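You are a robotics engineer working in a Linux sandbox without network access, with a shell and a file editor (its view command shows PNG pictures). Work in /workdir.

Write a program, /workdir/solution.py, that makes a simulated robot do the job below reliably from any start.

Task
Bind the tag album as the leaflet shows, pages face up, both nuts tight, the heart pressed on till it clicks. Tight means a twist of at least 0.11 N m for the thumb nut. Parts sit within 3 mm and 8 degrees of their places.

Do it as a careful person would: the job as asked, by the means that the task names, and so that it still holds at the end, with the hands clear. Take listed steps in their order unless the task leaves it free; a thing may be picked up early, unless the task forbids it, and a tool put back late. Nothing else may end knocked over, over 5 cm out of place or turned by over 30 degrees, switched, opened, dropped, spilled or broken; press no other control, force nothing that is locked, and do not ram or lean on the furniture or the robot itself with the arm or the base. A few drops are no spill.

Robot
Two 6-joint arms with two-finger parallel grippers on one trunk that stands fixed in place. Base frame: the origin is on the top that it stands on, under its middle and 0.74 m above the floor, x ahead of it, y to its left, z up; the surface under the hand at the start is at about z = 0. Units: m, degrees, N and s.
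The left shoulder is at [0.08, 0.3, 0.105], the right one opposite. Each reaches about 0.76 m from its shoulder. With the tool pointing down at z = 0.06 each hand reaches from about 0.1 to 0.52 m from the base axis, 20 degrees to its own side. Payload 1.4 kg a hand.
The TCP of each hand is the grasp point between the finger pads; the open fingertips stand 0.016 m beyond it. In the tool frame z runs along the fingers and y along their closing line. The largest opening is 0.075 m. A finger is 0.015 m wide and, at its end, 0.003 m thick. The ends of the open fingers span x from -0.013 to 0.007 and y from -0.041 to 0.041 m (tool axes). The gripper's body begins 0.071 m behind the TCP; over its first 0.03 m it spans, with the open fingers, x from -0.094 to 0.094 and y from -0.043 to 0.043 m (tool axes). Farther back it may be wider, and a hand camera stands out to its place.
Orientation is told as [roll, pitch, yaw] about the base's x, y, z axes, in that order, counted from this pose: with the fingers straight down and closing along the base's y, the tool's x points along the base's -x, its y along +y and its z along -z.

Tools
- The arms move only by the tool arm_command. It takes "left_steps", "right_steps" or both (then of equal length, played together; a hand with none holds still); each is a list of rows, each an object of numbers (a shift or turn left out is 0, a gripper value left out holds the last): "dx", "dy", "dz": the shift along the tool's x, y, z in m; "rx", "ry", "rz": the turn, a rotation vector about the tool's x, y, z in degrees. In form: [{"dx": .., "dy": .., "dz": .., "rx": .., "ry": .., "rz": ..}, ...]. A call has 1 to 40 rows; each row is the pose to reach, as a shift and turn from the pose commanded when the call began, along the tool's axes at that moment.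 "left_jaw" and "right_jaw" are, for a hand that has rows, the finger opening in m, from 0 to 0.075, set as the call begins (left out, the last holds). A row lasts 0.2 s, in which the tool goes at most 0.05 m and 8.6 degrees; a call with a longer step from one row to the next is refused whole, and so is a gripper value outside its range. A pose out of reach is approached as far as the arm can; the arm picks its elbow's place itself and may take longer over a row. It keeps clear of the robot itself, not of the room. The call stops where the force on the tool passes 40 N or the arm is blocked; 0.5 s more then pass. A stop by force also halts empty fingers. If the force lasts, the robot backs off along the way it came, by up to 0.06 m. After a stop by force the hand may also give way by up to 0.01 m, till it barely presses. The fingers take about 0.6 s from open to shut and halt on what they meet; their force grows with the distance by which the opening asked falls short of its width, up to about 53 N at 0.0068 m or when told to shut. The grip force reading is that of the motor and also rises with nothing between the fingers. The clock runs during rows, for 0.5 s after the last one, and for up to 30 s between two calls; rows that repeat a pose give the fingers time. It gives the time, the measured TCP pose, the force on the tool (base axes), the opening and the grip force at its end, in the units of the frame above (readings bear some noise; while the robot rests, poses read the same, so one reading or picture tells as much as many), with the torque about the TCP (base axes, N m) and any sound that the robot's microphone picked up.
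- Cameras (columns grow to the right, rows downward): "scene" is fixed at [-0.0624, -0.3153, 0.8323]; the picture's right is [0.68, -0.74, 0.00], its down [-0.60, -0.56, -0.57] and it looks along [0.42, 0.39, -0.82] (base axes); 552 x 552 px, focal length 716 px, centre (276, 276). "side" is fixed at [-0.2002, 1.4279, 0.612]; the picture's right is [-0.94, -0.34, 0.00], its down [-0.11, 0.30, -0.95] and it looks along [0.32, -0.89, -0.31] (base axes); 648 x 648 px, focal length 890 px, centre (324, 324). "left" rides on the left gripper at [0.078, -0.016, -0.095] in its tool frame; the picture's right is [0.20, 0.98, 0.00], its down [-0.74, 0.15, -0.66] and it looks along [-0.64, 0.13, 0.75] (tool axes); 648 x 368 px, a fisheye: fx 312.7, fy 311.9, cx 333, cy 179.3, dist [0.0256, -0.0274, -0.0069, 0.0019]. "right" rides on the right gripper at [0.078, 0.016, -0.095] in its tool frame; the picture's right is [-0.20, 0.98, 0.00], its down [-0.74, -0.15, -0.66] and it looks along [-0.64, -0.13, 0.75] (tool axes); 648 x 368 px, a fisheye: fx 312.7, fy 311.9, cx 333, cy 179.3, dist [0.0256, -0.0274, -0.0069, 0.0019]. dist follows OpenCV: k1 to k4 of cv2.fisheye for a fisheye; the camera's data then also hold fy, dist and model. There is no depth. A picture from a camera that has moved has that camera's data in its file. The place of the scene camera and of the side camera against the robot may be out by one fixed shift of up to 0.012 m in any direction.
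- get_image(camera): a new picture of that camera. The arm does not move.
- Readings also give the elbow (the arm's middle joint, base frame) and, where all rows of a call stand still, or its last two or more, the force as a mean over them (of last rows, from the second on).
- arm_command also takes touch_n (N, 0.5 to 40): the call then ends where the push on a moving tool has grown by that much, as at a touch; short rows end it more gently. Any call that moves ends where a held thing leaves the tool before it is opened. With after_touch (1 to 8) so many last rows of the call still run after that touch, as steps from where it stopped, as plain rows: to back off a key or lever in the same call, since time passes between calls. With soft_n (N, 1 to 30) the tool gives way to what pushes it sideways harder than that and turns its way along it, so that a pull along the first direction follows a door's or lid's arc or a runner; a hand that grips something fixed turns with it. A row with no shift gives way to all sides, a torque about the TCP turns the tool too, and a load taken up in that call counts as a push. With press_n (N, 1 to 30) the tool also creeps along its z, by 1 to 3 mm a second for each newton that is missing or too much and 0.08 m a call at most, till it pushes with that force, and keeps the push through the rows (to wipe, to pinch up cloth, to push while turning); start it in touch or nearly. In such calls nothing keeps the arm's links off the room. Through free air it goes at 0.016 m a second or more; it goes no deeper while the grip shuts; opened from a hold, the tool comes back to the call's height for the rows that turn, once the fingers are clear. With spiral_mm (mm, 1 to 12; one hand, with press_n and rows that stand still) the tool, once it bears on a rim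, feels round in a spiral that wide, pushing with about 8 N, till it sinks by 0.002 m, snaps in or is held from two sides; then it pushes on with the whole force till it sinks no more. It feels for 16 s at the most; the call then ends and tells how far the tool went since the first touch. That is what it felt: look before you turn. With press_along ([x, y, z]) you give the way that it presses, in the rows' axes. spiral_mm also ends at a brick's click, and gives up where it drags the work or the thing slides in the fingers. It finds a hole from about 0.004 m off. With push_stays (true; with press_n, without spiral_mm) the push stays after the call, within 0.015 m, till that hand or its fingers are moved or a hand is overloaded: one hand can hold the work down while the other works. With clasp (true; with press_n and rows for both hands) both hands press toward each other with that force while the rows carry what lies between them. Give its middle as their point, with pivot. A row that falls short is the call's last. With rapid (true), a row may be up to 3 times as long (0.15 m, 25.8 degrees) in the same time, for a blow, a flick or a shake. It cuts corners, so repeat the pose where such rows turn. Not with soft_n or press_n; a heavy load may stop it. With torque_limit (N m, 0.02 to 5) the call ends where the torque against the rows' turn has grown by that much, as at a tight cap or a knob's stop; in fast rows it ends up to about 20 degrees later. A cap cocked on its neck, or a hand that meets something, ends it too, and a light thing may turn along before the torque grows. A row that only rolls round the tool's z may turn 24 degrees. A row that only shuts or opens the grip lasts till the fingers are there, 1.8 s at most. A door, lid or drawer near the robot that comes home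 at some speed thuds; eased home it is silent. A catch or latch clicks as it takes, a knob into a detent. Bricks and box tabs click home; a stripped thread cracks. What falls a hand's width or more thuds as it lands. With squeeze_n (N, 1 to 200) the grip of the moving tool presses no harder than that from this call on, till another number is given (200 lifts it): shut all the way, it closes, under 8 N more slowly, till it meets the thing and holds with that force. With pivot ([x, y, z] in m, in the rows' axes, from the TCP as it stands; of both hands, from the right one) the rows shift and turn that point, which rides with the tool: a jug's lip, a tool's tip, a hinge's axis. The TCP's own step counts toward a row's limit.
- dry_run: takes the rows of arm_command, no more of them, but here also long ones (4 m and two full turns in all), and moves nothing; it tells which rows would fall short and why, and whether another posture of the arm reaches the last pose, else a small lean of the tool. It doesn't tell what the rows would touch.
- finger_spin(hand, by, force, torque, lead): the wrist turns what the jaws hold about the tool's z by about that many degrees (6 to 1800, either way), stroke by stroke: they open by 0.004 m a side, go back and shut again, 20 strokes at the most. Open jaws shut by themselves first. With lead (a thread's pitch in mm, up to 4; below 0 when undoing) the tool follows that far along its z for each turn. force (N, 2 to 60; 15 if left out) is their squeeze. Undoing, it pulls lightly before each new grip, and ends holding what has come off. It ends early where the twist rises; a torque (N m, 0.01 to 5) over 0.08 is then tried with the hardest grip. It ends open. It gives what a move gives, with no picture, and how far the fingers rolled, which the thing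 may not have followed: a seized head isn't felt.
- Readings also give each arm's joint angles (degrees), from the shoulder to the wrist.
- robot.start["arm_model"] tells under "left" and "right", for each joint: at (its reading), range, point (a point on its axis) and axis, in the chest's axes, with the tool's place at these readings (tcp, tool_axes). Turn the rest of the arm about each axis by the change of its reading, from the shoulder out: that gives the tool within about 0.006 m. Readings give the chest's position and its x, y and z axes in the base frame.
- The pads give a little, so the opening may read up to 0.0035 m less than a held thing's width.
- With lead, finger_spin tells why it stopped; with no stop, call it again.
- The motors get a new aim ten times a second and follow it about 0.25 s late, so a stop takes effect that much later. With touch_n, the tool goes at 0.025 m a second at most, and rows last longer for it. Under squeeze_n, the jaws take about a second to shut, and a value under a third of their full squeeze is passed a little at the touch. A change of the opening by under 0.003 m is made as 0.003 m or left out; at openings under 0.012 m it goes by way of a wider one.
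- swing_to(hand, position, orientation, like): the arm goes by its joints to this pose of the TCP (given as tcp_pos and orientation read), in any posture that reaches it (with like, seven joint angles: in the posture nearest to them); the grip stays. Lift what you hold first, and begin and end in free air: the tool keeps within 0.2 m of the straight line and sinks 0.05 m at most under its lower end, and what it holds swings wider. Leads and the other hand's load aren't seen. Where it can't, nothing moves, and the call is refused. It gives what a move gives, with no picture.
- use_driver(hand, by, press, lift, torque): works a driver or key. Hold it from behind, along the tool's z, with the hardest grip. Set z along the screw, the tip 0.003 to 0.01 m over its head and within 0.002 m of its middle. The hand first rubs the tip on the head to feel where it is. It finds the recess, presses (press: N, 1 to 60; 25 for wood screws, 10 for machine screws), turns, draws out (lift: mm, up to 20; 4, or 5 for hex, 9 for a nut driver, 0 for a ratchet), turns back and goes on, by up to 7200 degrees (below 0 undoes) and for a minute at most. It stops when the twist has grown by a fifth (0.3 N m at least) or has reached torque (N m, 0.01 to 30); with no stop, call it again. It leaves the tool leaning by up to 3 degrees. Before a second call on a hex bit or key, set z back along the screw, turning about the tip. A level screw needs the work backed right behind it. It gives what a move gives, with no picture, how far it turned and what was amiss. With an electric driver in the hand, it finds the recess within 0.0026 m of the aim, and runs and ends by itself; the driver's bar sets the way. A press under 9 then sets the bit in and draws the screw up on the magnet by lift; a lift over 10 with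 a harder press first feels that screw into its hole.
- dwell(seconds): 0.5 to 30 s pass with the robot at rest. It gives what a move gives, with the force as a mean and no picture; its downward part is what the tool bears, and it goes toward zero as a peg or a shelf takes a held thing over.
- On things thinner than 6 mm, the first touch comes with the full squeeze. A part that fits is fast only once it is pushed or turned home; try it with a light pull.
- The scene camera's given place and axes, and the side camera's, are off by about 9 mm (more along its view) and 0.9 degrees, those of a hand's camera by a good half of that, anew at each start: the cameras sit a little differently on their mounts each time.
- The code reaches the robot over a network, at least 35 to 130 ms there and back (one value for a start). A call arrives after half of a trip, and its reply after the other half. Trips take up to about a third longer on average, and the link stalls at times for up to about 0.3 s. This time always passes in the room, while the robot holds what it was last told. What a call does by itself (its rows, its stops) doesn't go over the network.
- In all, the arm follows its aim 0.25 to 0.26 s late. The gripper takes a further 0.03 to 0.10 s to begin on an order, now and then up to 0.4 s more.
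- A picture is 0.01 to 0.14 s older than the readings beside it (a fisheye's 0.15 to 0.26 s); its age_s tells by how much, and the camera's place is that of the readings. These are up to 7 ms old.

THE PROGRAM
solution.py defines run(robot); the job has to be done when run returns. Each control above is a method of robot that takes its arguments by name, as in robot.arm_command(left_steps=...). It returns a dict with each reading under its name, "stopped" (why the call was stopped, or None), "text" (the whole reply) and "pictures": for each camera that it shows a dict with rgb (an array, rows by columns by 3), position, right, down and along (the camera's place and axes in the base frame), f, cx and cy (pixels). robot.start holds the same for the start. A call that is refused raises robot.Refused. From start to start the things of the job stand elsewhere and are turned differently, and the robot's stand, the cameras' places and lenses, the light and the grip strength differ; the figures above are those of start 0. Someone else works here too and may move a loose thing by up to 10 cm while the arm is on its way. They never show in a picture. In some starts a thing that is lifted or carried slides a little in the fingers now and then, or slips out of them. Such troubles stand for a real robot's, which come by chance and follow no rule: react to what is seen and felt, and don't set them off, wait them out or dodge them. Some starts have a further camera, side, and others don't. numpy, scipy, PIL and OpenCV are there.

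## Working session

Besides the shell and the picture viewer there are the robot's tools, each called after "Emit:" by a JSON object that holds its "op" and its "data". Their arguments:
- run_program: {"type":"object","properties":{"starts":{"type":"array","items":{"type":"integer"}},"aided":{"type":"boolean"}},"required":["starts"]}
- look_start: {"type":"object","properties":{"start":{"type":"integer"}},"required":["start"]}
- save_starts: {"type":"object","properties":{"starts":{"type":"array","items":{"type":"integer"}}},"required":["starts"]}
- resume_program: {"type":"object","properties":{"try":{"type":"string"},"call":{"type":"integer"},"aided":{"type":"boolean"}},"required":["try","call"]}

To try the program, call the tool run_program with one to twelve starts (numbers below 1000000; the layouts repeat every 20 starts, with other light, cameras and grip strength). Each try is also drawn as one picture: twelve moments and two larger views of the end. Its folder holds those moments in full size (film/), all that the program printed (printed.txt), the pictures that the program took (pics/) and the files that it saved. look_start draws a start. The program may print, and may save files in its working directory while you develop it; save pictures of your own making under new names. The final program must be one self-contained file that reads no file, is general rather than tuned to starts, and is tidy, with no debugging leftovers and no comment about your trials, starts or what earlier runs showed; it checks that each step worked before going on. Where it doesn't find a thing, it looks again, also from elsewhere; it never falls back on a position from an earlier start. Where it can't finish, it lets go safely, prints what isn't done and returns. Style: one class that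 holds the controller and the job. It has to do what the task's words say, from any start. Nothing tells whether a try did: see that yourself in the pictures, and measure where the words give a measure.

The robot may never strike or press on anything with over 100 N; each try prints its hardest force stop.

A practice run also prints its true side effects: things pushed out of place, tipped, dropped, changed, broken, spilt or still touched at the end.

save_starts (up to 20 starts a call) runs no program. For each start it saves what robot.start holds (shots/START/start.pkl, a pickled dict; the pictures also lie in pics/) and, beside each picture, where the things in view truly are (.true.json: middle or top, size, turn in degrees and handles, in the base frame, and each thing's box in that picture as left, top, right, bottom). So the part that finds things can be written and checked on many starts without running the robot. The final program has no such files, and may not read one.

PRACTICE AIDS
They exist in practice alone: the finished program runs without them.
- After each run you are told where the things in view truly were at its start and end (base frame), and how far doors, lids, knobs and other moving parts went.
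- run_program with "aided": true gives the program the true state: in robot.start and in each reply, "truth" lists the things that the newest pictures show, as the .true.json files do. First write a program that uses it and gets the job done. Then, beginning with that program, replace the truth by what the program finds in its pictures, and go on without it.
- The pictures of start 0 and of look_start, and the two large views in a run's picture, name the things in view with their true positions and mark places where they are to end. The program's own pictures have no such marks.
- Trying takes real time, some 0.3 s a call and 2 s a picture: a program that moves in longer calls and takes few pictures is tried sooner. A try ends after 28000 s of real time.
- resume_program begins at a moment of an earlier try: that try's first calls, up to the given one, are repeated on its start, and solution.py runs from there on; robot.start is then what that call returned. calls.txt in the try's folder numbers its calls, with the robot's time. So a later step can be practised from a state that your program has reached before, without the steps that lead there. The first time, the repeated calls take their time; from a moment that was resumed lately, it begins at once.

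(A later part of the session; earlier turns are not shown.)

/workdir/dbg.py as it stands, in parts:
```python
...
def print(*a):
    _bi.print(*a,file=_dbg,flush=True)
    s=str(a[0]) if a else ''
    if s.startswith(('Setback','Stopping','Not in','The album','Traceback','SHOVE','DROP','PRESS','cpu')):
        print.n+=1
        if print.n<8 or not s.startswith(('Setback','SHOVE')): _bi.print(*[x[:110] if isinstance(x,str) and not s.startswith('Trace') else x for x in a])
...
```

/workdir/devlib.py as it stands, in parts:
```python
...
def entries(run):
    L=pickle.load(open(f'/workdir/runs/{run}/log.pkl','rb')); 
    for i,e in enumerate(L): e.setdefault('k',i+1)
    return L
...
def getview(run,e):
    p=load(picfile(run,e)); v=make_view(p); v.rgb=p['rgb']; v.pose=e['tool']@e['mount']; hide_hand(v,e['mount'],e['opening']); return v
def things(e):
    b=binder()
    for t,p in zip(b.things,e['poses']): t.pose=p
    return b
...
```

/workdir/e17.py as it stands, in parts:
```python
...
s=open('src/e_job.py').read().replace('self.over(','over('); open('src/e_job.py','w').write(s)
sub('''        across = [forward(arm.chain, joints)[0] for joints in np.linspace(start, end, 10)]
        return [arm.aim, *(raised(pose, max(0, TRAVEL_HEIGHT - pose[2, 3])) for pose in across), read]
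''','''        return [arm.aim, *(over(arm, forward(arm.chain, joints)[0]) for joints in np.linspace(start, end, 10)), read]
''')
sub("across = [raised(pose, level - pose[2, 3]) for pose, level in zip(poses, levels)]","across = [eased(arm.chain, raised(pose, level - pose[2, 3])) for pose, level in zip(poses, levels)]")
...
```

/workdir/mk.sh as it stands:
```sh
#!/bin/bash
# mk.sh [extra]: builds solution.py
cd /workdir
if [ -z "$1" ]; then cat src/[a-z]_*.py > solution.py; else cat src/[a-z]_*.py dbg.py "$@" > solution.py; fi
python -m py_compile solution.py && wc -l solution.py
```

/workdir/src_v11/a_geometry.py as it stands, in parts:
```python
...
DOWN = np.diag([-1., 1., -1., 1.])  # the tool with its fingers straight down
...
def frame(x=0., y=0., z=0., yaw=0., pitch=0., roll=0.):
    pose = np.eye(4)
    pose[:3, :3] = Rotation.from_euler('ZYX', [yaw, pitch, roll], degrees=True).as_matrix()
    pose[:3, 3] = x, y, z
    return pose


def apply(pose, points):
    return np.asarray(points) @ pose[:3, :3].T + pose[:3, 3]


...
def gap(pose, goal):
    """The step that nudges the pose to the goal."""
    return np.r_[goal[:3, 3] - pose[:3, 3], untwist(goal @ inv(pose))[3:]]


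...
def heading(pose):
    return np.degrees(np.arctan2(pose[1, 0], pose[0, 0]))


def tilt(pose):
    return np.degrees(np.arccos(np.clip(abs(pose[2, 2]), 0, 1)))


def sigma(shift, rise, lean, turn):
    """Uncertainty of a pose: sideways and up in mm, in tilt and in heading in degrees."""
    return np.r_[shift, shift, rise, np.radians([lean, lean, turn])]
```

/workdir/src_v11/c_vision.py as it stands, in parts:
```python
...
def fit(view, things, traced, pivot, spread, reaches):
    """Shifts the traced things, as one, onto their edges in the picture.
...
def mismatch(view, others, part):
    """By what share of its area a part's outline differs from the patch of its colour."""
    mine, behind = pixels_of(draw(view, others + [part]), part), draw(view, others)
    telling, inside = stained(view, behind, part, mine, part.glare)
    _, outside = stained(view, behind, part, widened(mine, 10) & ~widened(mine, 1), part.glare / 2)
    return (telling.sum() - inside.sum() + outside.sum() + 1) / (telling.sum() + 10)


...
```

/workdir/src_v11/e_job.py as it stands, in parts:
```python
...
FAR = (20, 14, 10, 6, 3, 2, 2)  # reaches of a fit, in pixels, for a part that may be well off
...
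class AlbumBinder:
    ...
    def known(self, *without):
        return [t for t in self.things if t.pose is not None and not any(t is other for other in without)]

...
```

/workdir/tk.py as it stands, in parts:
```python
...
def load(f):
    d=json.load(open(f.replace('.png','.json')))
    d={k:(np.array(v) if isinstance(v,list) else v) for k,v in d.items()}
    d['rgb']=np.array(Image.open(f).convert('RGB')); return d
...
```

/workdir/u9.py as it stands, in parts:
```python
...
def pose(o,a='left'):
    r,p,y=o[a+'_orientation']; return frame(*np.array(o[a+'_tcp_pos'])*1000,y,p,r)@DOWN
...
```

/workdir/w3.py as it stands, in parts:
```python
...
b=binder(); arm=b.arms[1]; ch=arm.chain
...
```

```bash
cd /workdir && cat devlib.py && sed -n 1,260p src/c_vision.py
```

```text
from lib import *
import pickle,json,glob
from PIL import Image
from tk import load
np.set_printoptions(precision=2,suppress=True,linewidth=200)
exec(open('/workdir/dbg.py').read().split('LOG=[]')[0])
class FakeRobot:
    def __init__(s): s.start=pickle.load(open('/workdir/shots/0/start.pkl','rb'))
def binder(): return AlbumBinder(FakeRobot())
def entries(run):
    L=pickle.load(open(f'/workdir/runs/{run}/log.pkl','rb')); 
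    for i,e in enumerate(L): e.setdefault('k',i+1)
    return L
def picfile(run,e):
    return sorted([f for f in glob.glob(f"/workdir/runs/{run}/pics/*.png") if '/000_' not in f],key=lambda f:int(f.split('/')[-1].split('_')[0]))[e['k']]
def getview(run,e):
    p=load(picfile(run,e)); v=make_view(p); v.rgb=p['rgb']; v.pose=e['tool']@e['mount']; hide_hand(v,e['mount'],e['opening']); return v
def things(e):
    b=binder()
    for t,p in zip(b.things,e['poses']): t.pose=p
    return b
def crop(v,X,r=40,out=300,im=None,s=1):
    u,w=np.round(project(v,apply(inv(v.pose),np.array([X],float)))[0]).astype(int)
    im=v.rgb if im is None else im
    P=np.pad(im,((400*s,400*s),(400*s,400*s),(0,0))); u=np.clip(u,-300,900); w=np.clip(w,-300,700)
    return cv2.resize(P[(w-r+400)*s:(w+r+400)*s,(u-r+400)*s:(u+r+400)*s],(out,out),interpolation=cv2.INTER_CUBIC)
def sheet(ims,cols,f='/workdir/v/a.png'):
    ims=list(ims); ims+=[np.zeros_like(ims[0])]*(-len(ims)%cols)
    Image.fromarray(np.vstack([np.hstack(ims[i:i+cols]) for i in range(0,len(ims),cols)])).save(f)

# -------------------------------------------------------------------- vision

HIDDEN = 1  # face number of what the robot covers in a picture
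CAMERA_SIGMA = sigma(12, 12, 3, 3)
GAMMA = 2.

# Three ridges of a finger at eight depths: x, and y outward from the pad.
FINGER_DEPTHS = np.array([16, 14, 6, -4, -12, -30, -48, -58.])
FINGER_RIDGES = np.array([
    [[5.5, 5.8, 5.5, 5.3, 5.7, 5.5, 5.2, 4.3], [2.1, 2.8, 4.5, 6.3, 7.6, 15.4, 23.2, 25.7]],
    [[4.6, 3.8, 3.9, 4.1, 4.9, 6.7, 8, 9], [0, 0, 0, .2, .9, 2, 3.6, 4]],
    [[-1.4, -6.9, -14.1, -23.3, -31, -45.4, -52.4, -56], [0, 0, 0, .4, 1, 1.7, 1, 0]]])


def fingers(opening):
    """Points in the tool's frame, indexed by finger, ridge and depth."""
    return np.array([[np.c_[x, side * (opening / 2 + y), FINGER_DEPTHS] for x, y in FINGER_RIDGES]
                     for side in (-1, 1)])


def make_view(picture):
    """A picture with its colours balanced, its lens, and its camera's pose as read (base frame)."""
    image = picture['rgb'].astype(np.float32)
    soft = cv2.GaussianBlur(image, (0, 0), 2)
    light = soft.mean(2)
    colourful = np.ptp(soft, axis=2) / (light + 1)
    bright = light >= np.median(light)
    neutral = bright & (colourful <= np.median(colourful[bright]))
    image *= (GREY / np.maximum(np.median(soft[neutral], 0), 1)).astype(np.float32)

    soft = cv2.GaussianBlur(image, (0, 0), 1.2)
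    dark = ((soft.max(2) < 85) & (np.ptp(soft, axis=2) < np.minimum(28, 6 + .4 * soft.max(2)))).astype(np.uint8)
    dark = cv2.morphologyEx(dark, cv2.MORPH_CLOSE, np.ones((5, 5)))
    dark = cv2.morphologyEx(dark, cv2.MORPH_OPEN, np.ones((3, 3)))
    _, labels, stats, _ = cv2.connectedComponentsWithStats(dark)
    dark = (stats[labels, cv2.CC_STAT_AREA] > 1500) & (labels > 0)

    pose = np.eye(4)
    pose[:3, :3] = Rotation.from_matrix(np.c_[picture['right'], picture['down'], picture['along']]).as_matrix()
    pose[:3, 3] = np.array(picture['position']) * 1000
    return Record(image=cv2.GaussianBlur(image, (0, 0), .7), size=light.shape, dark=dark, pose=pose,
                  focal=np.array([picture['f'], picture.get('fy', picture['f'])]),
                  centre=np.array([picture['cx'], picture['cy']]), fisheye=picture.get('dist'))


def overhead(x, y, length, width, step):
    """A view from far above on a patch of the board, with step mm to a pixel."""
    size = (int(width / step) | 1, int(length / step) | 1)
    return Record(size=size, hidden=np.zeros(size, bool), focal=np.full(2, 1e6 / step), fisheye=None,
                  centre=np.array(size[::-1]) // 2, pose=frame(x, y, 1e6, roll=180))


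def bulge(view, angle):
    square = np.minimum(angle, 1.3) ** 2
    return 1 + square * np.polyval(view.fisheye[::-1], square)


def project(view, points):
    """Pixels of points given in the camera's frame."""
    if view.fisheye is None:
        scale = 1 / np.maximum(points[:, 2], 10)
    else:
        radius = np.hypot(points[:, 0], points[:, 1]) + 1e-9
        angle = np.arctan2(radius, points[:, 2])
        scale = angle * bulge(view, angle) / radius
    return view.centre + view.focal * points[:, :2] * scale[:, None]


def ground(view, pixels, height):
    """Where the rays of these pixels meet a level plane."""
    flat = (pixels - view.centre) / view.focal
    depth = np.ones(len(flat))
    if view.fisheye is not None:
        angle = radius = norm(flat, axis=1) + 1e-9
        for _ in range(8):
            angle = radius / bulge(view, angle)
        depth = radius / np.tan(angle)
    rays = np.c_[flat, depth] @ view.pose[:3, :3].T
    return view.pose[:3, 3] + rays * ((height - view.pose[2, 3]) / rays[:, 2:])


def fill(canvas, pixels, value):
    corners = np.round(np.clip(pixels, -4000, 4000) * 16).astype(np.int32)
    cv2.fillPoly(canvas, [corners], int(value), cv2.LINE_8, 4)


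def draw(view, things, traced=(), shift=np.eye(4)):
    """Draws the things, lowest first, as a map of numbered faces.

    The traced things are drawn shifted, and their edges are listed as rows:
    the place before the shift, the direction, the face and a weight.
    """
    faces = np.zeros(view.size, np.int32)
    colours, owners, heights, shiny, edges = [DESK, DARK], [None, None], [-11, 0], [True, False], [np.zeros((0, 8))]
    blocks = []
    for thing in things:
        trace = any(thing is other for other in traced)
        seen = inv(view.pose) @ (shift @ thing.pose if trace else thing.pose)
        eye = inv(seen)[:3, 3]
        level = thing.pose[2, 3] + max(0, (thing.shape[0].outline @ thing.pose[2, :2]).max() - 10)  # if it leans
        for block in thing.shape:
            near, far, side = (block.high, block.low, 1) if eye[2] > 0 else (block.low, block.high, -1)
            blocks.append((level + side * near, thing, trace, seen, eye, block, near, far))
    for _, thing, trace, seen, eye, block, near, far in sorted(blocks, key=lambda entry: entry[0]):
        top, foot = lift(block.outline, near), lift(block.outline, far)

        def paint(pixels, colour):
            fill(faces, pixels, len(colours))
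            colours.append(colour)
            owners.append(thing)
            shiny.append(block.shiny)
            heights.append(apply(thing.pose, [top, foot])[..., 2].max())
            return len(colours) - 1

        def lit(normal):
            upward = thing.pose[2, :3] @ normal / (norm(normal) + 1e-9)
            return block.colour * np.interp(upward, (-1, 0, 1), (.2, block.shade, 1))

        def note(start, end, face, weight):
            if trace:
                edges.append(np.c_[apply(thing.pose, (start + end) / 2), (end - start) @ thing.pose[:3, :3].T,
                                   np.full(len(start), face), np.ones(len(start)) * weight])

        top_pixels, foot_pixels = project(view, apply(seen, top)), project(view, apply(seen, foot))
        after = np.roll(np.arange(len(top)), -1)
        facing = np.cross(eye - top, top[after] - top)[:, 2] > 0
        for first in np.flatnonzero(facing & ~np.roll(facing, 1)):
            run = (first + np.arange(np.argmin(np.roll(facing, -first)) + 1)) % len(top)
            x, y, _ = top[run[-1]] - top[run[0]]
            side = paint(np.vstack([top_pixels[run], foot_pixels[run[::-1]]]), lit([y, -x, 0]))
            note(foot[run[:-1]], foot[run[1:]], side, .3 * block.weight)
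            note(foot[run[[0]]], top[run[[0]]], side, block.weight)
            note(foot[run[[-1]]], top[run[[-1]]], side, block.weight)
        note(top, top[after], paint(top_pixels, lit([0, 0, near - far])), block.weight * np.where(facing, .6, 1))
        for outline, colour in block.marks:
            mark = lift(outline, near)
            note(mark, np.roll(mark, -1, 0), paint(project(view, apply(seen, mark)), colour), 1)
    faces[view.hidden] = HIDDEN
    return Record(faces=faces, colours=np.array(colours, float), owners=owners,
                  heights=np.array(heights), shiny=np.array(shiny), edges=np.vstack(edges))


def pick(table, pixels, outside):
    column, row = np.round(pixels).astype(int).T
    inside = (column >= 2) & (column < table.shape[1] - 2) & (row >= 2) & (row < table.shape[0] - 2)
    return np.where(inside, table[row * inside, column * inside], outside)


def normals(view, points, directions):
    """Unit normals, in the picture, of short edges in the camera's frame, and the edges' lengths."""
    span = project(view, points + directions / 2) - project(view, points - directions / 2)
    length = norm(span, axis=1) + 1e-9
    return span[:, ::-1] * [1, -1] / length[:, None], length


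def seek_edges(image, pixels, normal, change, reach):
    """Seeks each expected change of colour along its normal. Gives the pixels and their certainty.

    Where gloss or shadow upsets the brightness, the change of tint alone may tell the edge.
    """
    steps = np.arange(-reach - 1, reach + 1.01, .5)
    profile = 0
    for aside in (-1.2, 0, 1.2):
        start = pixels + aside * normal[:, ::-1] * [-1, 1]
        where = (start[:, None] + steps[:, None] * normal[:, None]).astype(np.float32)
        profile += cv2.remap(image, where, None, cv2.INTER_CUBIC, borderMode=cv2.BORDER_REPLICATE) / 3
    if reach <= 3:  # blur spreads light, not grey values: bright things would seem too large
        level = profile.mean(1, keepdims=True) + 10
        profile = level * (np.maximum(profile + 10, 0) / level) ** GAMMA / GAMMA
    steps, each, found = steps[2:-2], np.arange(len(pixels)), []
    tint = change - change.mean(1, keepdims=True)
    for sought, noise, trust in ((change, 4, 1), (.4 * tint, 1.2, .85 * (norm(tint, axis=1) > 50))):
        size = norm(sought, axis=1) + 1e-9
        slope = np.einsum('nsc,nc->ns', profile[:, 2:] - profile[:, :-2], sought / size[:, None])
        middle = slope[:, 1:-1]
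        peaks = (middle >= slope[:, 2:]) & (middle > slope[:, :-2])
        score = peaks * np.minimum(middle, .3 * size[:, None]) * np.exp(-.75 * (steps / reach) ** 2)
        best = score.argmax(1)
        before, peak, after = (slope[each, best + k] for k in range(3))
        offset = steps[best] + np.clip(.25 * (before - after) / np.minimum(before - 2 * peak + after, -1e-6), -1, 1)
        clear = np.clip((peak / noise - 1) / 5, 0, 1) * np.clip(peak / (.15 * size), 0, 1)
        found.append((offset, trust * (score.max(1) > 0) * clear))
    offset, certainty = np.where(found[0][1] >= found[1][1], *found)
    return pixels + offset[:, None] * normal, certainty


def solve(view, seen, points, pixels, normal, weight, spread, scale, step, rounds=4):
    """The step of the points' frame, seen from the camera, that brings them onto their edges."""
    for _ in range(rounds):
        moved = apply(twist(step), points)
        before = apply(seen, moved)
        shown = project(view, before)
        miss = ((shown - pixels) * normal).sum(1)
        pull = np.stack([((project(view, before + .01 * axis) - shown) * normal).sum(1) * 100
                         for axis in seen[:3, :3].T], 1)
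        slope = np.c_[pull, np.cross(moved - step[:3], pull)]
        trust = weight ** 2 / (1 + (miss / scale) ** 2) / scale ** 2
        change = -np.linalg.solve(slope.T @ (slope * trust[:, None]) + np.diag(spread ** -2),
                                  slope.T @ (trust * miss) + step / spread ** 2)
        step = untwist(nudge(twist(step), change))
    return step, miss


def fit(view, things, traced, pivot, spread, reaches):
    """Shifts the traced things, as one, onto their edges in the picture.

    Gives the shift and, for each of them, how much of its edges agrees and how much is visible.
    """
    step = np.zeros(6)
    for reach in reaches:
        shift = pivot @ twist(step) @ inv(pivot)
        drawing = draw(view, things, traced, shift)
        points, directions, face, weight = np.split(drawing.edges, [3, 6, 7], 1)
        seen = inv(view.pose) @ shift
        pixels = project(view, apply(seen, points))
        normal, length = normals(view, apply(seen, points), directions @ seen[:3, :3].T)
        far_a, a, b, far_b = (pick(drawing.faces, pixels + k * normal, HIDDEN) for k in (-2.8, -1.6, 1.6, 2.8))
        change = drawing.colours[b] - drawing.colours[a]
        weight = weight[:, 0] * np.sqrt(np.minimum(length / 4, 1)) * np.where((a == far_a) & (b == far_b), 1, .4)
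        use = ((a == face[:, 0]) != (b == face[:, 0])) & (norm(change, axis=1) > 25) & (weight > 0)
        use &= (np.c_[far_a, a, b, far_b] != HIDDEN).all(1)
        if use.sum() < 6:
            return np.eye(4), np.zeros(len(traced)), np.zeros(len(traced))
        found, certainty = seek_edges(view.image, pixels[use], normal[use], change[use], reach)
        step, miss = solve(view, inv(view.pose) @ pivot, apply(inv(pivot), points[use]), found, normal[use],
                           weight[use] * certainty, spread, reach / 4, step)
    owned = np.array([[drawing.owners[int(number)] is thing for number in face[use, 0]] for thing in traced])
    agree = weight[use] * certainty * (abs(miss) < 1)
    mirrored = drawing.shiny[a[use]] & drawing.shiny[b[use]]  # brass may match its own reflections or the desk
    return pivot @ twist(step) @ inv(pivot), owned @ agree, owned @ np.where(mirrored, agree, weight[use])


def hues(colours):
    return colours / (colours.sum(-1, keepdims=True) + 20)


def hue_misses(seen, meant, glare):
    """How far hues lie from those meant, with these paled more and more by glare."""
    return [norm(seen - meant - pale * (.32 - meant), axis=-1) for pale in np.linspace(0, glare, 4)]


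def pixels_of(drawing, part):
    return np.array([owner is part for owner in drawing.owners])[drawing.faces]


def looks_like(view, others, part):
    """Whether the picture's colours, brightness and glare aside, are those of a part, not of what is behind it."""
    front, behind = draw(view, others + [part]), draw(view, others)
    mine = pixels_of(front, part)
    if not mine.any():
        return False
    seen = hues(view.image[mine])
    meant, rival = (hues(drawing.colours[drawing.faces[mine]]) for drawing in (front, behind))
    miss = np.median(hue_misses(seen, meant, part.glare), axis=1).min()
    return miss < min(.15, np.median(norm(seen - rival, axis=1)) + .02)


def widened(mask, by):
    return cv2.dilate(mask.astype(np.uint8), np.ones((2 * by + 1,) * 2)) > 0
```

```bash
cd /workdir && ./mk.sh >/dev/null; cat lib.py | head -5; cat > h3.py <<'E'
import pickle,glob,sys,numpy as np
from devlib import *
for d in sorted(sum((glob.glob(f'runs/{p}_*') for p in sys.argv[1:]),[])):
    run=d[5:]; L=entries(run); C={n:o for n,k,kw,o in pickle.load(open(d+'/calls.pkl','rb'))}
    for e in L:
        if e['held']!=15 or tilt(e['poses'][15])>15: continue
        T=[t for t in C[e['n']].get('truth',[]) if 'heart' in t['name']]
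        v=getview(run,e); b=things(e); h=b.heart; p0=h.pose; out=[]
        for sp,re in ((h.slide,(5,3,2,2)),(3.3*h.slide,FAR),(sigma(1.5,1.5,6,6),(6,4,3,2,2)),(sigma(1.5,3,10,10),(6,4,3,2,2,2))):
            s,(a,),(w,)=fit(v,b.known(),[h],p0,sp,re); p=s@p0
            out.append('%5.1f %5.1f %5.1f z%4.1f %.2f'%(*Rotation.from_matrix(p[:3,:3]).as_euler('ZYX',degrees=True),p[2,3]-p0[2,3],a/max(w,1)))
        print(run[4:],e['n'],'true %2.0f t%s |'%((T[0]['yaw']+90+180)%360-180,T[0]['tilt']) if T else '?','%4.1f |'%heading(p0),' | '.join(out))
E
python h3.py 062
```

```text
# dev loader
import glob,os
exec(''.join(open(f).read() for f in sorted(glob.glob('/workdir/%s/[a-z]_*.py'%os.environ.get('SRC','src')))))
start100 609 true  2 t2 |  0.2 |   0.1  -1.7   1.5 z 0.0 0.80 |  -0.0  -2.4   1.6 z 0.0 0.81 |   0.1  -2.2   1.6 z 0.0 0.80 |   0.2  -2.5   1.7 z-0.0 0.81
start100 611 true  1 t3 | -1.2 |  -1.0  -1.0   0.2 z 0.0 0.74 |  -0.5  -1.2   1.0 z 0.2 0.76 |  -0.5  -1.1   0.8 z 0.1 0.74 |  -0.4  -1.1   0.9 z 0.1 0.72
start100 613 true  1 t2 | -1.0 |  -0.7  -0.6  -0.3 z 0.1 0.73 |  -0.3  -0.8   0.2 z 0.2 0.74 |  -0.4  -0.9   0.2 z 0.1 0.75 |  -0.3  -1.0   0.3 z 0.1 0.75
start100 615 true  1 t2 | -0.9 |  -0.4  -1.3   0.8 z 0.1 0.88 |   1.3  -1.9   1.8 z 0.3 0.93 |   0.9  -2.1   1.6 z 0.2 0.93 |   1.3  -2.0   1.8 z 0.2 0.93
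start101 534 true  1 t0 |  0.1 |   0.5  -0.6  -0.3 z 0.1 0.90 |   1.2  -1.2  -0.0 z 0.9 0.94 |   1.0  -0.9   0.1 z 0.4 0.92 |   1.5  -1.8   0.4 z 0.5 0.93
start101 536 true  0 t0 | -0.2 |   0.6  -0.9  -0.9 z 0.1 0.81 |   0.9  -2.3  -0.6 z 1.2 0.90 |   1.0  -2.0  -0.6 z 0.5 0.85 |   0.8  -2.7  -0.7 z 0.9 0.88
start101 538 true  1 t0 | -0.1 |   0.5  -1.1  -0.5 z 0.0 0.84 |   0.9  -2.1   0.0 z 0.7 0.87 |   1.0  -1.8  -0.1 z 0.3 0.83 |   1.3  -2.3   0.6 z 0.5 0.83
start102 530 true  0 t1 | -0.3 |  -0.1  -0.1  -0.3 z-0.0 0.89 |   0.7  -0.4   0.5 z 0.2 0.83 |   0.6  -0.4   0.3 z 0.1 0.83 |   0.7  -0.4   0.3 z 0.1 0.89
start102 532 true  0 t1 | -0.9 |  -0.7  -0.7  -0.1 z 0.0 0.92 |  -0.1  -0.4  -0.3 z 0.1 0.88 |  -0.1  -0.3  -0.3 z 0.1 0.88 |   0.0  -0.5  -0.2 z 0.1 0.88
start102 534 true  0 t0 | -0.8 |  -0.3  -0.4  -0.3 z 0.0 0.89 |   0.7  -0.0   0.2 z 0.2 0.92 |   0.7  -0.1   0.2 z 0.1 0.92 |   0.8  -0.1   0.3 z 0.2 0.92
start103 557 true  0 t0 |  0.4 |   0.3   0.1   0.2 z 0.1 0.80 |  -0.0   0.2   0.1 z 0.3 0.80 |  -0.0  -0.1   0.0 z 0.1 0.81 |  -0.1  -0.0   0.0 z 0.2 0.81
start103 559 true -1 t1 | -1.4 |  -1.6  -0.5  -0.4 z 0.0 0.71 |  -2.1  -0.4  -0.4 z 0.3 0.70 |  -2.1  -0.5  -0.4 z 0.1 0.70 |  -2.5  -0.5  -1.2 z 0.2 0.71
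start103 561 true -2 t0 | -1.5 |  -1.0  -0.8  -0.4 z 0.0 0.83 |  -0.4  -0.6  -0.1 z 0.3 0.86 |  -0.5  -0.9  -0.1 z 0.1 0.86 |  -0.4  -0.8  -0.0 z 0.2 0.86
start104 607 true -2 t4 | -0.0 |  -1.1  -1.6  -1.1 z 0.2 0.81 |  -2.1  -6.1  -1.9 z 0.4 0.85 |  -1.9  -5.4  -1.5 z 0.2 0.87 |  -1.8  -6.6  -2.0 z 0.1 0.87
start104 609 true -3 t3 | -0.8 |  -1.9  -1.6  -0.8 z 0.3 0.60 |  -2.0  -8.3  -1.5 z-0.9 0.71 |  -2.2  -3.2  -0.7 z 0.2 0.64 |  -2.2 -12.0  -2.1 z-1.3 0.74
start104 611 true -3 t3 | -0.9 |  -2.2  -1.4  -1.1 z 0.2 0.74 |  -3.0  -6.6  -0.9 z-1.0 0.78 |  -3.2  -2.7  -0.8 z-0.1 0.81 |  -2.4  -8.0  -1.4 z-0.9 0.78
start115 576 true  4 t6 | -0.5 |  -0.5   0.3   3.1 z 0.1 0.85 |   0.9   0.3   4.4 z 1.1 0.94 |  -0.1   0.2   3.6 z 0.4 0.86 |   0.8  -0.1   4.3 z 0.6 0.94
start115 578 true  3 t4 | -0.8 |  -0.7  -0.7   0.4 z 0.2 0.80 |   1.3  -1.8   2.1 z 1.0 0.94 |   1.0  -1.8   1.8 z 0.5 0.90 |   1.7  -2.5   2.6 z 0.6 0.92
start115 580 true  4 t4 | -0.2 |  -0.1  -0.2   0.7 z 0.2 0.79 |   2.7  -1.2   2.8 z 1.0 0.94 |   1.6  -1.1   2.1 z 0.5 0.90 |   2.5  -2.1   2.9 z 0.6 0.92
start115 582 true  4 t4 | -0.4 |  -0.3  -1.2   0.0 z 0.2 0.64 |  -4.6  -1.3   4.7 z 1.3 0.64 |   0.2  -3.3   0.6 z 0.4 0.78 |   0.7  -3.8   1.0 z 0.4 0.80
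start135 497 true -1 t0 | -0.2 |  -0.5  -0.7   0.8 z-0.3 0.84 |  -0.3  -0.6   1.0 z 0.3 0.87 |  -0.2  -0.9   1.1 z 0.0 0.83 |  -0.8  -0.9   0.3 z 0.2 0.88
start135 499 true -1 t1 | -0.4 |  -0.7  -1.2   0.8 z-0.3 0.87 |  -0.7  -0.6   0.2 z 0.6 0.95 |  -0.9  -0.9   0.2 z 0.2 0.93 |  -1.0  -0.9   0.6 z 0.2 0.93
start135 501 true -1 t1 | -0.3 |  -0.5  -0.6   1.2 z-0.2 0.80 |   0.1  -0.2   1.9 z 0.3 0.93 |  -0.6  -0.7   0.8 z 0.1 0.94 |   0.5  -0.8   2.3 z 0.0 0.91
start135 503 true -1 t1 | -0.6 |  -1.0  -1.3   0.8 z-0.2 0.79 |  -1.3  -1.5   0.6 z 0.3 0.93 |  -1.3  -1.6   0.7 z 0.1 0.88 |  -1.5  -1.9   0.5 z 0.0 0.93
start135 505 true -1 t1 | -0.5 |  -0.8  -1.0   0.9 z-0.3 0.88 |  -0.6  -1.0   1.1 z 0.3 0.94 |  -0.6  -0.6   1.1 z 0.1 0.94 |  -0.4  -1.3   1.3 z 0.0 0.91
start135 507 true -1 t1 | -0.4 |  -0.6  -1.9   0.4 z-0.3 0.84 |  -0.9  -3.0   0.2 z 0.2 0.88 |  -0.8  -2.8   0.3 z 0.0 0.86 |  -0.8  -3.5   0.2 z-0.1 0.85
start95 562 true  1 t1 | -0.3 |  -0.3  -0.2  -0.2 z 0.1 0.86 |   1.1  -0.5   1.4 z 0.8 0.91 |   0.3  -0.6   0.3 z 0.4 0.90 |  -0.1  -0.6   0.1 z 0.5 0.90
start95 564 true  2 t1 |  0.0 |   0.2  -0.4  -0.2 z 0.2 0.83 |   0.6  -0.3   0.5 z 0.8 0.92 |   0.5  -0.6   0.6 z 0.3 0.90 |   0.5  -1.1  -0.2 z 0.5 0.88
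start95 566 true  1 t1 | -0.2 |   0.0  -1.5  -0.3 z 0.1 0.80 |   0.8  -2.6   0.2 z 0.5 0.81 |   0.9  -2.5   0.2 z 0.3 0.81 |   1.1  -2.9   0.3 z 0.3 0.83
```

```bash
cd /workdir && nproc && cat > h4.py <<'E'
import pickle,glob,sys,numpy as np
from devlib import *
from multiprocessing import Pool
cv2.setNumThreads(1)
def share(b,v,h,p0,sp,re):
    s,(a,),(w,)=fit(v,b.known(),[h],p0,sp,re); return s@p0,a/max(w,14)
def blurred(v,h,p0,p,blur):
    slid,ray=gap(p0,p),p0[:3,3]-v.pose[:3,3]
    return norm(np.cross(slid[:3],ray))/norm(ray)+12*norm(slid[3:])<blur
def V0(b,v,h,p0):
    p,s=share(b,v,h,p0,h.slide,(5,3,2,2))
    if s<.55:
        p,s=share(b,v,h,p0,3.3*h.slide,FAR)
        if s<.55: p=p0
    return p0 if blurred(v,h,p0,p,1) else p
def mk(sp,re,blur):
    def V(b,v,h,p0):
        p,s=share(b,v,h,p0,sp,re)
        if s<.55:
            p,s=share(b,v,h,p0,3.3*sp,FAR)
            if s<.55: p=p0
        return p0 if blurred(v,h,p0,p,blur) else p
    return V
def two(sp,re,margin,blur):
    def V(b,v,h,p0):
        p,s=share(b,v,h,p0,h.slide,(5,3,2,2)); q,t=share(b,v,h,p0,sp,re)
        if t>s+margin and t>.55: return p0 if blurred(v,h,p0,q,blur) else q
        return V0(b,v,h,p0)
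    return V
r=np.radians
VS=dict(V0=V0,A=mk(np.r_[1,1,1.2,r(4),r(3),r(6)],(6,4,3,2,2),1),B=mk(np.r_[1,1,1.2,r(4),r(3),r(6)],(6,4,3,2,2),.6),
        C=mk(np.r_[1.5,1.5,1.5,r(5),r(3),r(10)],(8,6,4,3,2,2),.8),D=mk(np.r_[1,1,1.2,r(3),r(3),r(12)],(8,6,4,3,2,2),.8),
        E=two(3.3*sigma(.6,1.2,3,2),FAR,.05,.6),F=two(sigma(1.5,2,6,10),(8,6,4,3,2,2),.05,.6))
def one(d):
    run=d[5:]; L=[e for e in entries(run) if e['held']==15 and e['ok'] and tilt(e['poses'][15])<15][-4:-1]
    if len(L)<2: return []
    L=L[-2:]; views=[getview(run,e) for e in L]; rng=np.random.default_rng(int(run.split('start')[1])); out=[]
    for k in range(5):
        amp=0 if k==0 else 1
        P=frame(5,0,4.5)@frame(*amp*rng.uniform(-1,1,3)*[1,.2,1],*(amp*np.r_[rng.choice([-1,1])*rng.uniform(4,14),rng.uniform(-6,6,2)]))@frame(-5,0,-4.5)
        res=[]
        for name,V in VS.items():
            g=inv(P)@L[0]['grip']
            for e,v in zip(L,views):
                b=things(e); h=b.heart; p0=h.pose=e['tool']@inv(g); p=V(b,v,h,p0); g=inv(p)@e['tool']
            T=e['tool']@inv(L[0]['grip']); D=inv(T)@p
            res.append((abs(heading(D)),tilt(D),norm((apply(D,[0,0,-5]))[:2])))
        out.append((amp,res))
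    return out
if __name__=='__main__':
    ds=[d for d in sorted(sum((glob.glob(f'runs/{p}_*') for p in sys.argv[1:]),[])) if os.path.exists(d+'/log.pkl') and not d.endswith(('start115','start104'))]
    with Pool(4) as P: R=sum(P.map(one,ds),[])
    for amp in (0,1):
        A=np.array([r for a,r in R if a==amp]); print('perturbed' if amp else 'unperturbed',len(A))
        for i,n in enumerate(VS): print(n.ljust(3),' | '.join('%s mean %.1f p90 %.1f max %.1f'%(w,A[:,i,j].mean(),np.percentile(A[:,i,j],90),A[:,i,j].max()) for j,w in enumerate(('yaw','tilt','peg'))),'yaw>7: %d'%(A[:,i,0]>7).sum())
E
time python h4.py 059 060 062
```

```text
2
unperturbed 30
V0  yaw mean 0.0 p90 0.0 max 1.3 | tilt mean 0.2 p90 0.0 max 5.0 | peg mean 0.0 p90 0.0 max 0.4 yaw>7: 0
A   yaw mean 0.3 p90 1.1 max 3.1 | tilt mean 0.3 p90 1.4 max 4.4 | peg mean 0.1 p90 0.4 max 0.6 yaw>7: 0
B   yaw mean 0.6 p90 1.6 max 3.2 | tilt mean 0.7 p90 1.7 max 4.5 | peg mean 0.1 p90 0.4 max 0.5 yaw>7: 0
C   yaw mean 0.4 p90 1.4 max 3.1 | tilt mean 0.3 p90 1.1 max 4.5 | peg mean 0.1 p90 0.4 max 0.7 yaw>7: 0
D   yaw mean 0.4 p90 0.5 max 5.4 | tilt mean 0.2 p90 0.5 max 3.2 | peg mean 0.1 p90 0.2 max 0.6 yaw>7: 0
E   yaw mean 0.4 p90 1.3 max 4.2 | tilt mean 1.0 p90 2.6 max 8.1 | peg mean 0.2 p90 0.9 max 1.3 yaw>7: 0
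F   yaw mean 0.2 p90 0.7 max 3.5 | tilt mean 0.4 p90 1.1 max 5.0 | peg mean 0.1 p90 0.4 max 0.5 yaw>7: 0
perturbed 120
V0  yaw mean 5.9 p90 9.5 max 13.9 | tilt mean 4.6 p90 8.0 max 13.8 | peg mean 0.8 p90 1.4 max 2.4 yaw>7: 38
A   yaw mean 3.5 p90 7.5 max 13.7 | tilt mean 3.4 p90 5.8 max 7.4 | peg mean 0.7 p90 1.2 max 1.9 yaw>7: 14
B   yaw mean 3.3 p90 7.2 max 13.7 | tilt mean 3.3 p90 5.9 max 7.4 | peg mean 0.7 p90 1.2 max 1.9 yaw>7: 13
C   yaw mean 2.3 p90 5.7 max 13.6 | tilt mean 3.2 p90 5.8 max 20.8 | peg mean 0.7 p90 1.4 max 3.6 yaw>7: 9
D   yaw mean 2.7 p90 5.7 max 16.8 | tilt mean 3.3 p90 5.5 max 7.5 | peg mean 0.7 p90 1.4 max 2.0 yaw>7: 9
E   yaw mean 4.1 p90 8.7 max 13.9 | tilt mean 4.2 p90 8.1 max 13.8 | peg mean 0.9 p90 1.6 max 2.4 yaw>7: 24
F   yaw mean 3.0 p90 7.8 max 13.9 | tilt mean 3.0 p90 6.1 max 9.7 | peg mean 0.7 p90 1.3 max 2.1 yaw>7: 15
real	3m58.599s
user	7m22.937s
sys	0m1.266s
```

```bash
cd /workdir && python - <<'E'
s=open('h4.py').read()
a=s.index('VS=dict('); b=s.index('def one(')
s=s[:a]+'''def multi(sp,re,yaws,margin,blur,rolls=(0,)):
    def V(b,v,h,p0):
        best=(0,p0)
        for y in yaws:
          for ro in rolls:
            h.pose=q=p0@frame(5,0,4.5)@frame(yaw=y,roll=ro)@frame(-5,0,-4.5)
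            p,s=share(b,v,h,q,sp,re); s-=margin*(y!=0 or ro!=0)
            if s>best[0]: best=(s,p)
        h.pose=p0
        if best[0]<.55: return V0(b,v,h,p0)
        return p0 if blurred(v,h,p0,best[1],blur) else best[1]
    return V
S=sigma(.6,1.2,3,2)
VS=dict(G=multi(S,(5,3,2,2),(0,-5,5,-10,10),.03,.8),H=multi(sigma(1,1.2,3,5),(5,3,2,2),(0,-9,9),.03,.8),I=multi(sigma(1.2,1.5,4,6),(6,4,3,2,2),(0,-10,10),.03,.8))
'''+s[b:]
s=s.replace('Pool(4)','Pool(2)').replace("out.append((amp,res))","out.append((amp,res))\n        if max(r_[0] for r_ in res)>6: print(run,k,'P',Rotation.from_matrix(P[:3,:3]).as_euler('ZYX',degrees=True).round(),'grip',round(heading(L[0]['grip']@DOWN)),[round(r_[0],1) for r_ in res],flush=True)")
open('h5.py','w').write(s)
E
time python h5.py 059 060 062
```

```text
059_start65 2 P [ 9.  5. -2.] grip 0 [np.float64(6.8), np.float64(2.0), np.float64(1.9)]
059_start65 4 P [-6.  6. -4.] grip 0 [np.float64(9.1), np.float64(8.0), np.float64(4.2)]
059_start60 3 P [9. 6. 5.] grip 0 [np.float64(8.8), np.float64(13.6), np.float64(14.0)]
059_start63 0 P [0. 0. 0.] grip 0 [np.float64(6.1), np.float64(0.0), np.float64(0.0)]
059_start63 1 P [ 9. -0. -4.] grip 0 [np.float64(7.3), np.float64(1.5), np.float64(1.5)]
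059_start63 2 P [ 5.  3. -1.] grip 0 [np.float64(13.3), np.float64(8.9), np.float64(1.9)]
060_start76 1 P [ 6. -5. -2.] grip 0 [np.float64(7.1), np.float64(3.0), np.float64(2.9)]
060_start76 2 P [6. 4. 5.] grip 0 [np.float64(6.6), np.float64(7.2), np.float64(4.4)]
060_start76 4 P [ 5.  2. -3.] grip 0 [np.float64(7.4), np.float64(2.5), np.float64(2.7)]
060_start77 2 P [-6.  5. -4.] grip -1 [np.float64(3.0), np.float64(11.3), np.float64(0.5)]
059_start73 3 P [5. 2. 5.] grip 0 [np.float64(9.5), np.float64(15.6), np.float64(0.9)]
060_start79 2 P [-12.  -3.   5.] grip 4 [np.float64(4.3), np.float64(6.7), np.float64(6.4)]
060_start79 3 P [13. -5. -0.] grip 4 [np.float64(8.6), np.float64(6.1), np.float64(3.5)]
060_start79 4 P [13.  5.  5.] grip 4 [np.float64(4.3), np.float64(14.4), np.float64(13.5)]
060_start86 3 P [5. 5. 3.] grip -1 [np.float64(9.0), np.float64(10.8), np.float64(3.4)]
060_start82 3 P [ 9.  4. -2.] grip 0 [np.float64(7.9), np.float64(0.2), np.float64(0.2)]
060_start82 4 P [ 5.  4. -6.] grip 0 [np.float64(4.9), np.float64(6.1), np.float64(1.6)]
060_start83 2 P [13.  1.  6.] grip -1 [np.float64(2.7), np.float64(9.9), np.float64(2.8)]
060_start87 4 P [-11.   2.  -3.] grip 0 [np.float64(1.0), np.float64(8.8), np.float64(0.1)]
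062_start135 0 P [0. 0. 0.] grip 0 [np.float64(12.5), np.float64(0.0), np.float64(0.0)]
062_start100 2 P [ 9.  3. -0.] grip 0 [np.float64(0.9), np.float64(12.6), np.float64(0.3)]
062_start100 3 P [7. 4. 4.] grip 0 [np.float64(16.1), np.float64(13.1), np.float64(7.2)]
062_start100 4 P [10. -5. -3.] grip 0 [np.float64(7.7), np.float64(1.9), np.float64(3.6)]
062_start95 3 P [13.  4.  3.] grip 1 [np.float64(3.0), np.float64(6.5), np.float64(1.5)]
062_start102 3 P [5. 3. 1.] grip 0 [np.float64(9.0), np.float64(9.8), np.float64(0.8)]
062_start103 1 P [ 9.  3. -1.] grip 0 [np.float64(7.8), np.float64(0.6), np.float64(0.6)]
062_start103 2 P [5. 5. 2.] grip 0 [np.float64(2.2), np.float64(11.3), np.float64(2.6)]
unperturbed 30
G   yaw mean 0.9 p90 1.7 max 12.5 | tilt mean 0.6 p90 2.5 max 7.1 | peg mean 0.1 p90 0.4 max 0.6 yaw>7: 1
H   yaw mean 0.2 p90 0.0 max 2.9 | tilt mean 0.3 p90 0.1 max 5.6 | peg mean 0.0 p90 0.0 max 0.5 yaw>7: 0
I   yaw mean 0.4 p90 1.4 max 2.8 | tilt mean 0.5 p90 2.0 max 4.6 | peg mean 0.1 p90 0.5 max 0.7 yaw>7: 0
perturbed 120
G   yaw mean 2.7 p90 7.3 max 16.1 | tilt mean 3.5 p90 5.9 max 13.8 | peg mean 0.7 p90 1.2 max 2.4 yaw>7: 14
H   yaw mean 2.9 p90 8.1 max 15.6 | tilt mean 3.5 p90 6.4 max 10.3 | peg mean 0.7 p90 1.3 max 2.1 yaw>7: 14
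I   yaw mean 1.8 p90 3.5 max 14.0 | tilt mean 2.8 p90 5.7 max 8.0 | peg mean 0.7 p90 1.3 max 1.8 yaw>7: 3
real	3m30.605s
user	5m41.060s
sys	0m0.621s
```

```bash
cd /workdir && sed -n 260,345p src/c_vision.py; python - <<'E'
s=open('h5.py').read()
a=s.index('VS=dict(G'); b=s.index('def one(')
s=s[:a]+'''def multi2(sp,re,yaws,margin,blur,k):
    def V(b,v,h,p0):
        best=(-9,p0)
        for y in yaws:
            h.pose=q=p0@frame(5,0,4.5)@frame(yaw=y)@frame(-5,0,-4.5)
            p,s=share(b,v,h,q,sp,re); h.pose=p
            if s<.55: continue
            s-=margin*(y!=0)+k*mismatch(v,b.known(h),h)
            if s>best[0]: best=(s,p)
        h.pose=p0
        if best[0]==-9: return V0(b,v,h,p0)
        return p0 if blurred(v,h,p0,best[1],blur) else best[1]
    return V
VS=dict(J=multi2(sigma(1.2,1.5,4,6),(6,4,3,2,2),(0,-10,10),.03,.8,2.5),K=multi(sigma(1.2,1.5,4,8),(6,4,3,2,2,2),(0,-10,10),.03,.8),L=multi(sigma(1.2,1.5,4,6),(6,4,3,2,2),(0,-10,10),.03,1))
'''+s[b:]
open('h6.py','w').write(s)
E
time python h6.py 059 060 062
```

```text
    return cv2.dilate(mask.astype(np.uint8), np.ones((2 * by + 1,) * 2)) > 0


def stained(view, drawing, part, where, glare):
    """Which of these pixels can tell a part from the drawn things, and which of those have its colour."""
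    meant, rivals = hues(part.shape[-1].colour), hues(drawing.colours)
    telling = where & ~widened(view.hidden | (norm(rivals - meant, axis=1) < .1)[drawing.faces], 2)
    seen, has = hues(view.image[telling]), np.zeros(view.size, bool)
    rival = norm(seen - rivals[drawing.faces[telling]], axis=1)
    has[telling] = np.min(hue_misses(seen, meant, glare), 0) < np.minimum(rival, .15)
    return telling, has


def stains(view, others, part, count=2):
    """The middle pixels of the largest patches on the kit that have a part's colour."""
    drawing = draw(view, others)
    _, has = stained(view, drawing, part, drawing.faces > HIDDEN, part.glare / 2)
    _, _, stats, middles = cv2.connectedComponentsWithStats(
        cv2.morphologyEx(has.astype(np.uint8), cv2.MORPH_OPEN, np.ones((5, 5))))
    return middles[1:][np.argsort(-stats[1:, cv2.CC_STAT_AREA])[:count]]


def mismatch(view, others, part):
    """By what share of its area a part's outline differs from the patch of its colour."""
    mine, behind = pixels_of(draw(view, others + [part]), part), draw(view, others)
    telling, inside = stained(view, behind, part, mine, part.glare)
    _, outside = stained(view, behind, part, widened(mine, 10) & ~widened(mine, 1), part.glare / 2)
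    return (telling.sum() - inside.sum() + outside.sum() + 1) / (telling.sum() + 10)


def lacks_holes(view, things, part):
    """Whether the picture is not dark where a part's holes should show."""
    drawing, light = draw(view, things), view.image.mean(2)
    mine, eye = pixels_of(drawing, part), apply(inv(part.pose), view.pose[:3, 3])
    hole = light[mine & (drawing.colours == DARK).all(1)[drawing.faces]]
    return len(hole) > 0 and abs(eye[2]) > .35 * norm(eye) and np.percentile(hole, 30) > .8 * np.median(light[mine])


def is_near(view, part):
    """Whether a part is near enough to the camera for its details to show."""
    return norm(gap(view.pose, part.pose)[:3]) < 165


def collar_sign(view, top):
    """How much more plainly a nut's upper face, near this pose, ends at its collar's radius than at its wheel's."""
    light, shifts, rims = np.log(view.image + 10), np.array(list(product(np.arange(-3, 3.1, .5), repeat=2))), []
    for radius in (COLLAR, NUT_FACE):
        rings = (lift((shifts[:, None] + disc(radius + step, 32)).reshape(-1, 2), 0) for step in (-.7, .7))
        pixels = (project(view, apply(inv(view.pose) @ top, ring)).reshape(-1, 32, 2) for ring in rings)
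        inner, outer = (cv2.remap(light, ring.astype(np.float32), None, cv2.INTER_LINEAR) for ring in pixels)
        rims.append(np.percentile(norm(outer - inner, axis=2), 25, axis=1).max() + .02)
    return rims[0] / rims[1]


def doubles(view, things, part):
    """Whether, in a picture, a part would mostly cover one of these things that is of its own kind."""
    drawing = draw(view, things)
    kin = np.array([owner is not None and owner.shape is part.shape for owner in drawing.owners])
    mine = draw(view, [part]).faces > HIDDEN
    return kin[drawing.faces][mine].sum() > .4 * mine.sum()


def contrasts(image, blur):
    """Brightness and two colour differences, for matching patches."""
    red, green, blue = cv2.split(cv2.GaussianBlur(image.astype(np.float32), (0, 0), blur))
    return np.dstack([(red + green + blue) / 3, red - green, red - blue])


def fit_patches(view, things, reach=40, half=15):
    """A rough shift of all things onto the picture, from matching patches of their drawing."""
    drawing = draw(view, things)
    expected = contrasts(drawing.colours[drawing.faces], 1.3)
    image = np.pad(contrasts(view.image, 1), ((reach, reach), (reach, reach), (0, 0)), mode='edge')
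    free = cv2.erode((~view.hidden).astype(np.uint8), np.ones((2 * half + 5,) * 2), borderValue=0)
    corners = free * sum(cv2.cornerMinEigenVal(layer, 2 * half - 7) for layer in cv2.split(expected))
    pairs = []
    while len(pairs) < 50 and corners.max() > 5:
        _, _, _, (x, y) = cv2.minMaxLoc(corners)
        cv2.circle(corners, (x, y), 18, 0, -1)
        scores = cv2.matchTemplate(image[y - half:y + half + 2 * reach + 1, x - half:x + half + 2 * reach + 1],
                                   expected[y - half:y + half + 1, x - half:x + half + 1], cv2.TM_CCOEFF_NORMED)
        _, score, _, (u, v) = cv2.minMaxLoc(scores)
        if score > .55:
            pairs.append((x, y, x + u - reach, y + v - reach))
    if len(pairs) < 4:
        return np.eye(4)
059_start60 3 P [9. 6. 5.] grip 0 [np.float64(8.4), np.float64(12.3), np.float64(14.0)]
059_start63 3 P [ 9. -3. -6.] grip 0 [np.float64(2.8), np.float64(14.9), np.float64(2.8)]
060_start76 2 P [6. 4. 5.] grip 0 [np.float64(4.4), np.float64(6.9), np.float64(4.4)]
060_start79 0 P [0. 0. 0.] grip 4 [np.float64(2.6), np.float64(8.3), np.float64(3.2)]
060_start79 2 P [-12.  -3.   5.] grip 4 [np.float64(6.4), np.float64(3.7), np.float64(6.4)]
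060_start79 4 P [13.  5.  5.] grip 4 [np.float64(13.5), np.float64(9.0), np.float64(13.5)]
062_start100 3 P [7. 4. 4.] grip 0 [np.float64(7.2), np.float64(12.1), np.float64(7.2)]
unperturbed 30
J   yaw mean 0.4 p90 1.4 max 2.8 | tilt mean 0.5 p90 2.0 max 4.6 | peg mean 0.1 p90 0.5 max 0.7 yaw>7: 0
K   yaw mean 0.6 p90 1.5 max 8.3 | tilt mean 0.4 p90 1.4 max 3.1 | peg mean 0.1 p90 0.5 max 0.8 yaw>7: 1
L   yaw mean 0.4 p90 2.6 max 3.9 | tilt mean 0.3 p90 1.4 max 4.4 | peg mean 0.1 p90 0.3 max 0.6 yaw>7: 0
perturbed 120
J   yaw mean 1.8 p90 3.6 max 13.5 | tilt mean 2.7 p90 5.1 max 7.6 | peg mean 0.7 p90 1.2 max 1.8 yaw>7: 3
K   yaw mean 1.9 p90 3.8 max 14.9 | tilt mean 2.8 p90 5.7 max 8.6 | peg mean 0.7 p90 1.3 max 2.1 yaw>7: 4
L   yaw mean 1.8 p90 3.4 max 14.0 | tilt mean 2.8 p90 5.6 max 8.0 | peg mean 0.7 p90 1.3 max 1.8 yaw>7: 3
real	3m29.630s
user	6m14.366s
sys	0m0.692s
```

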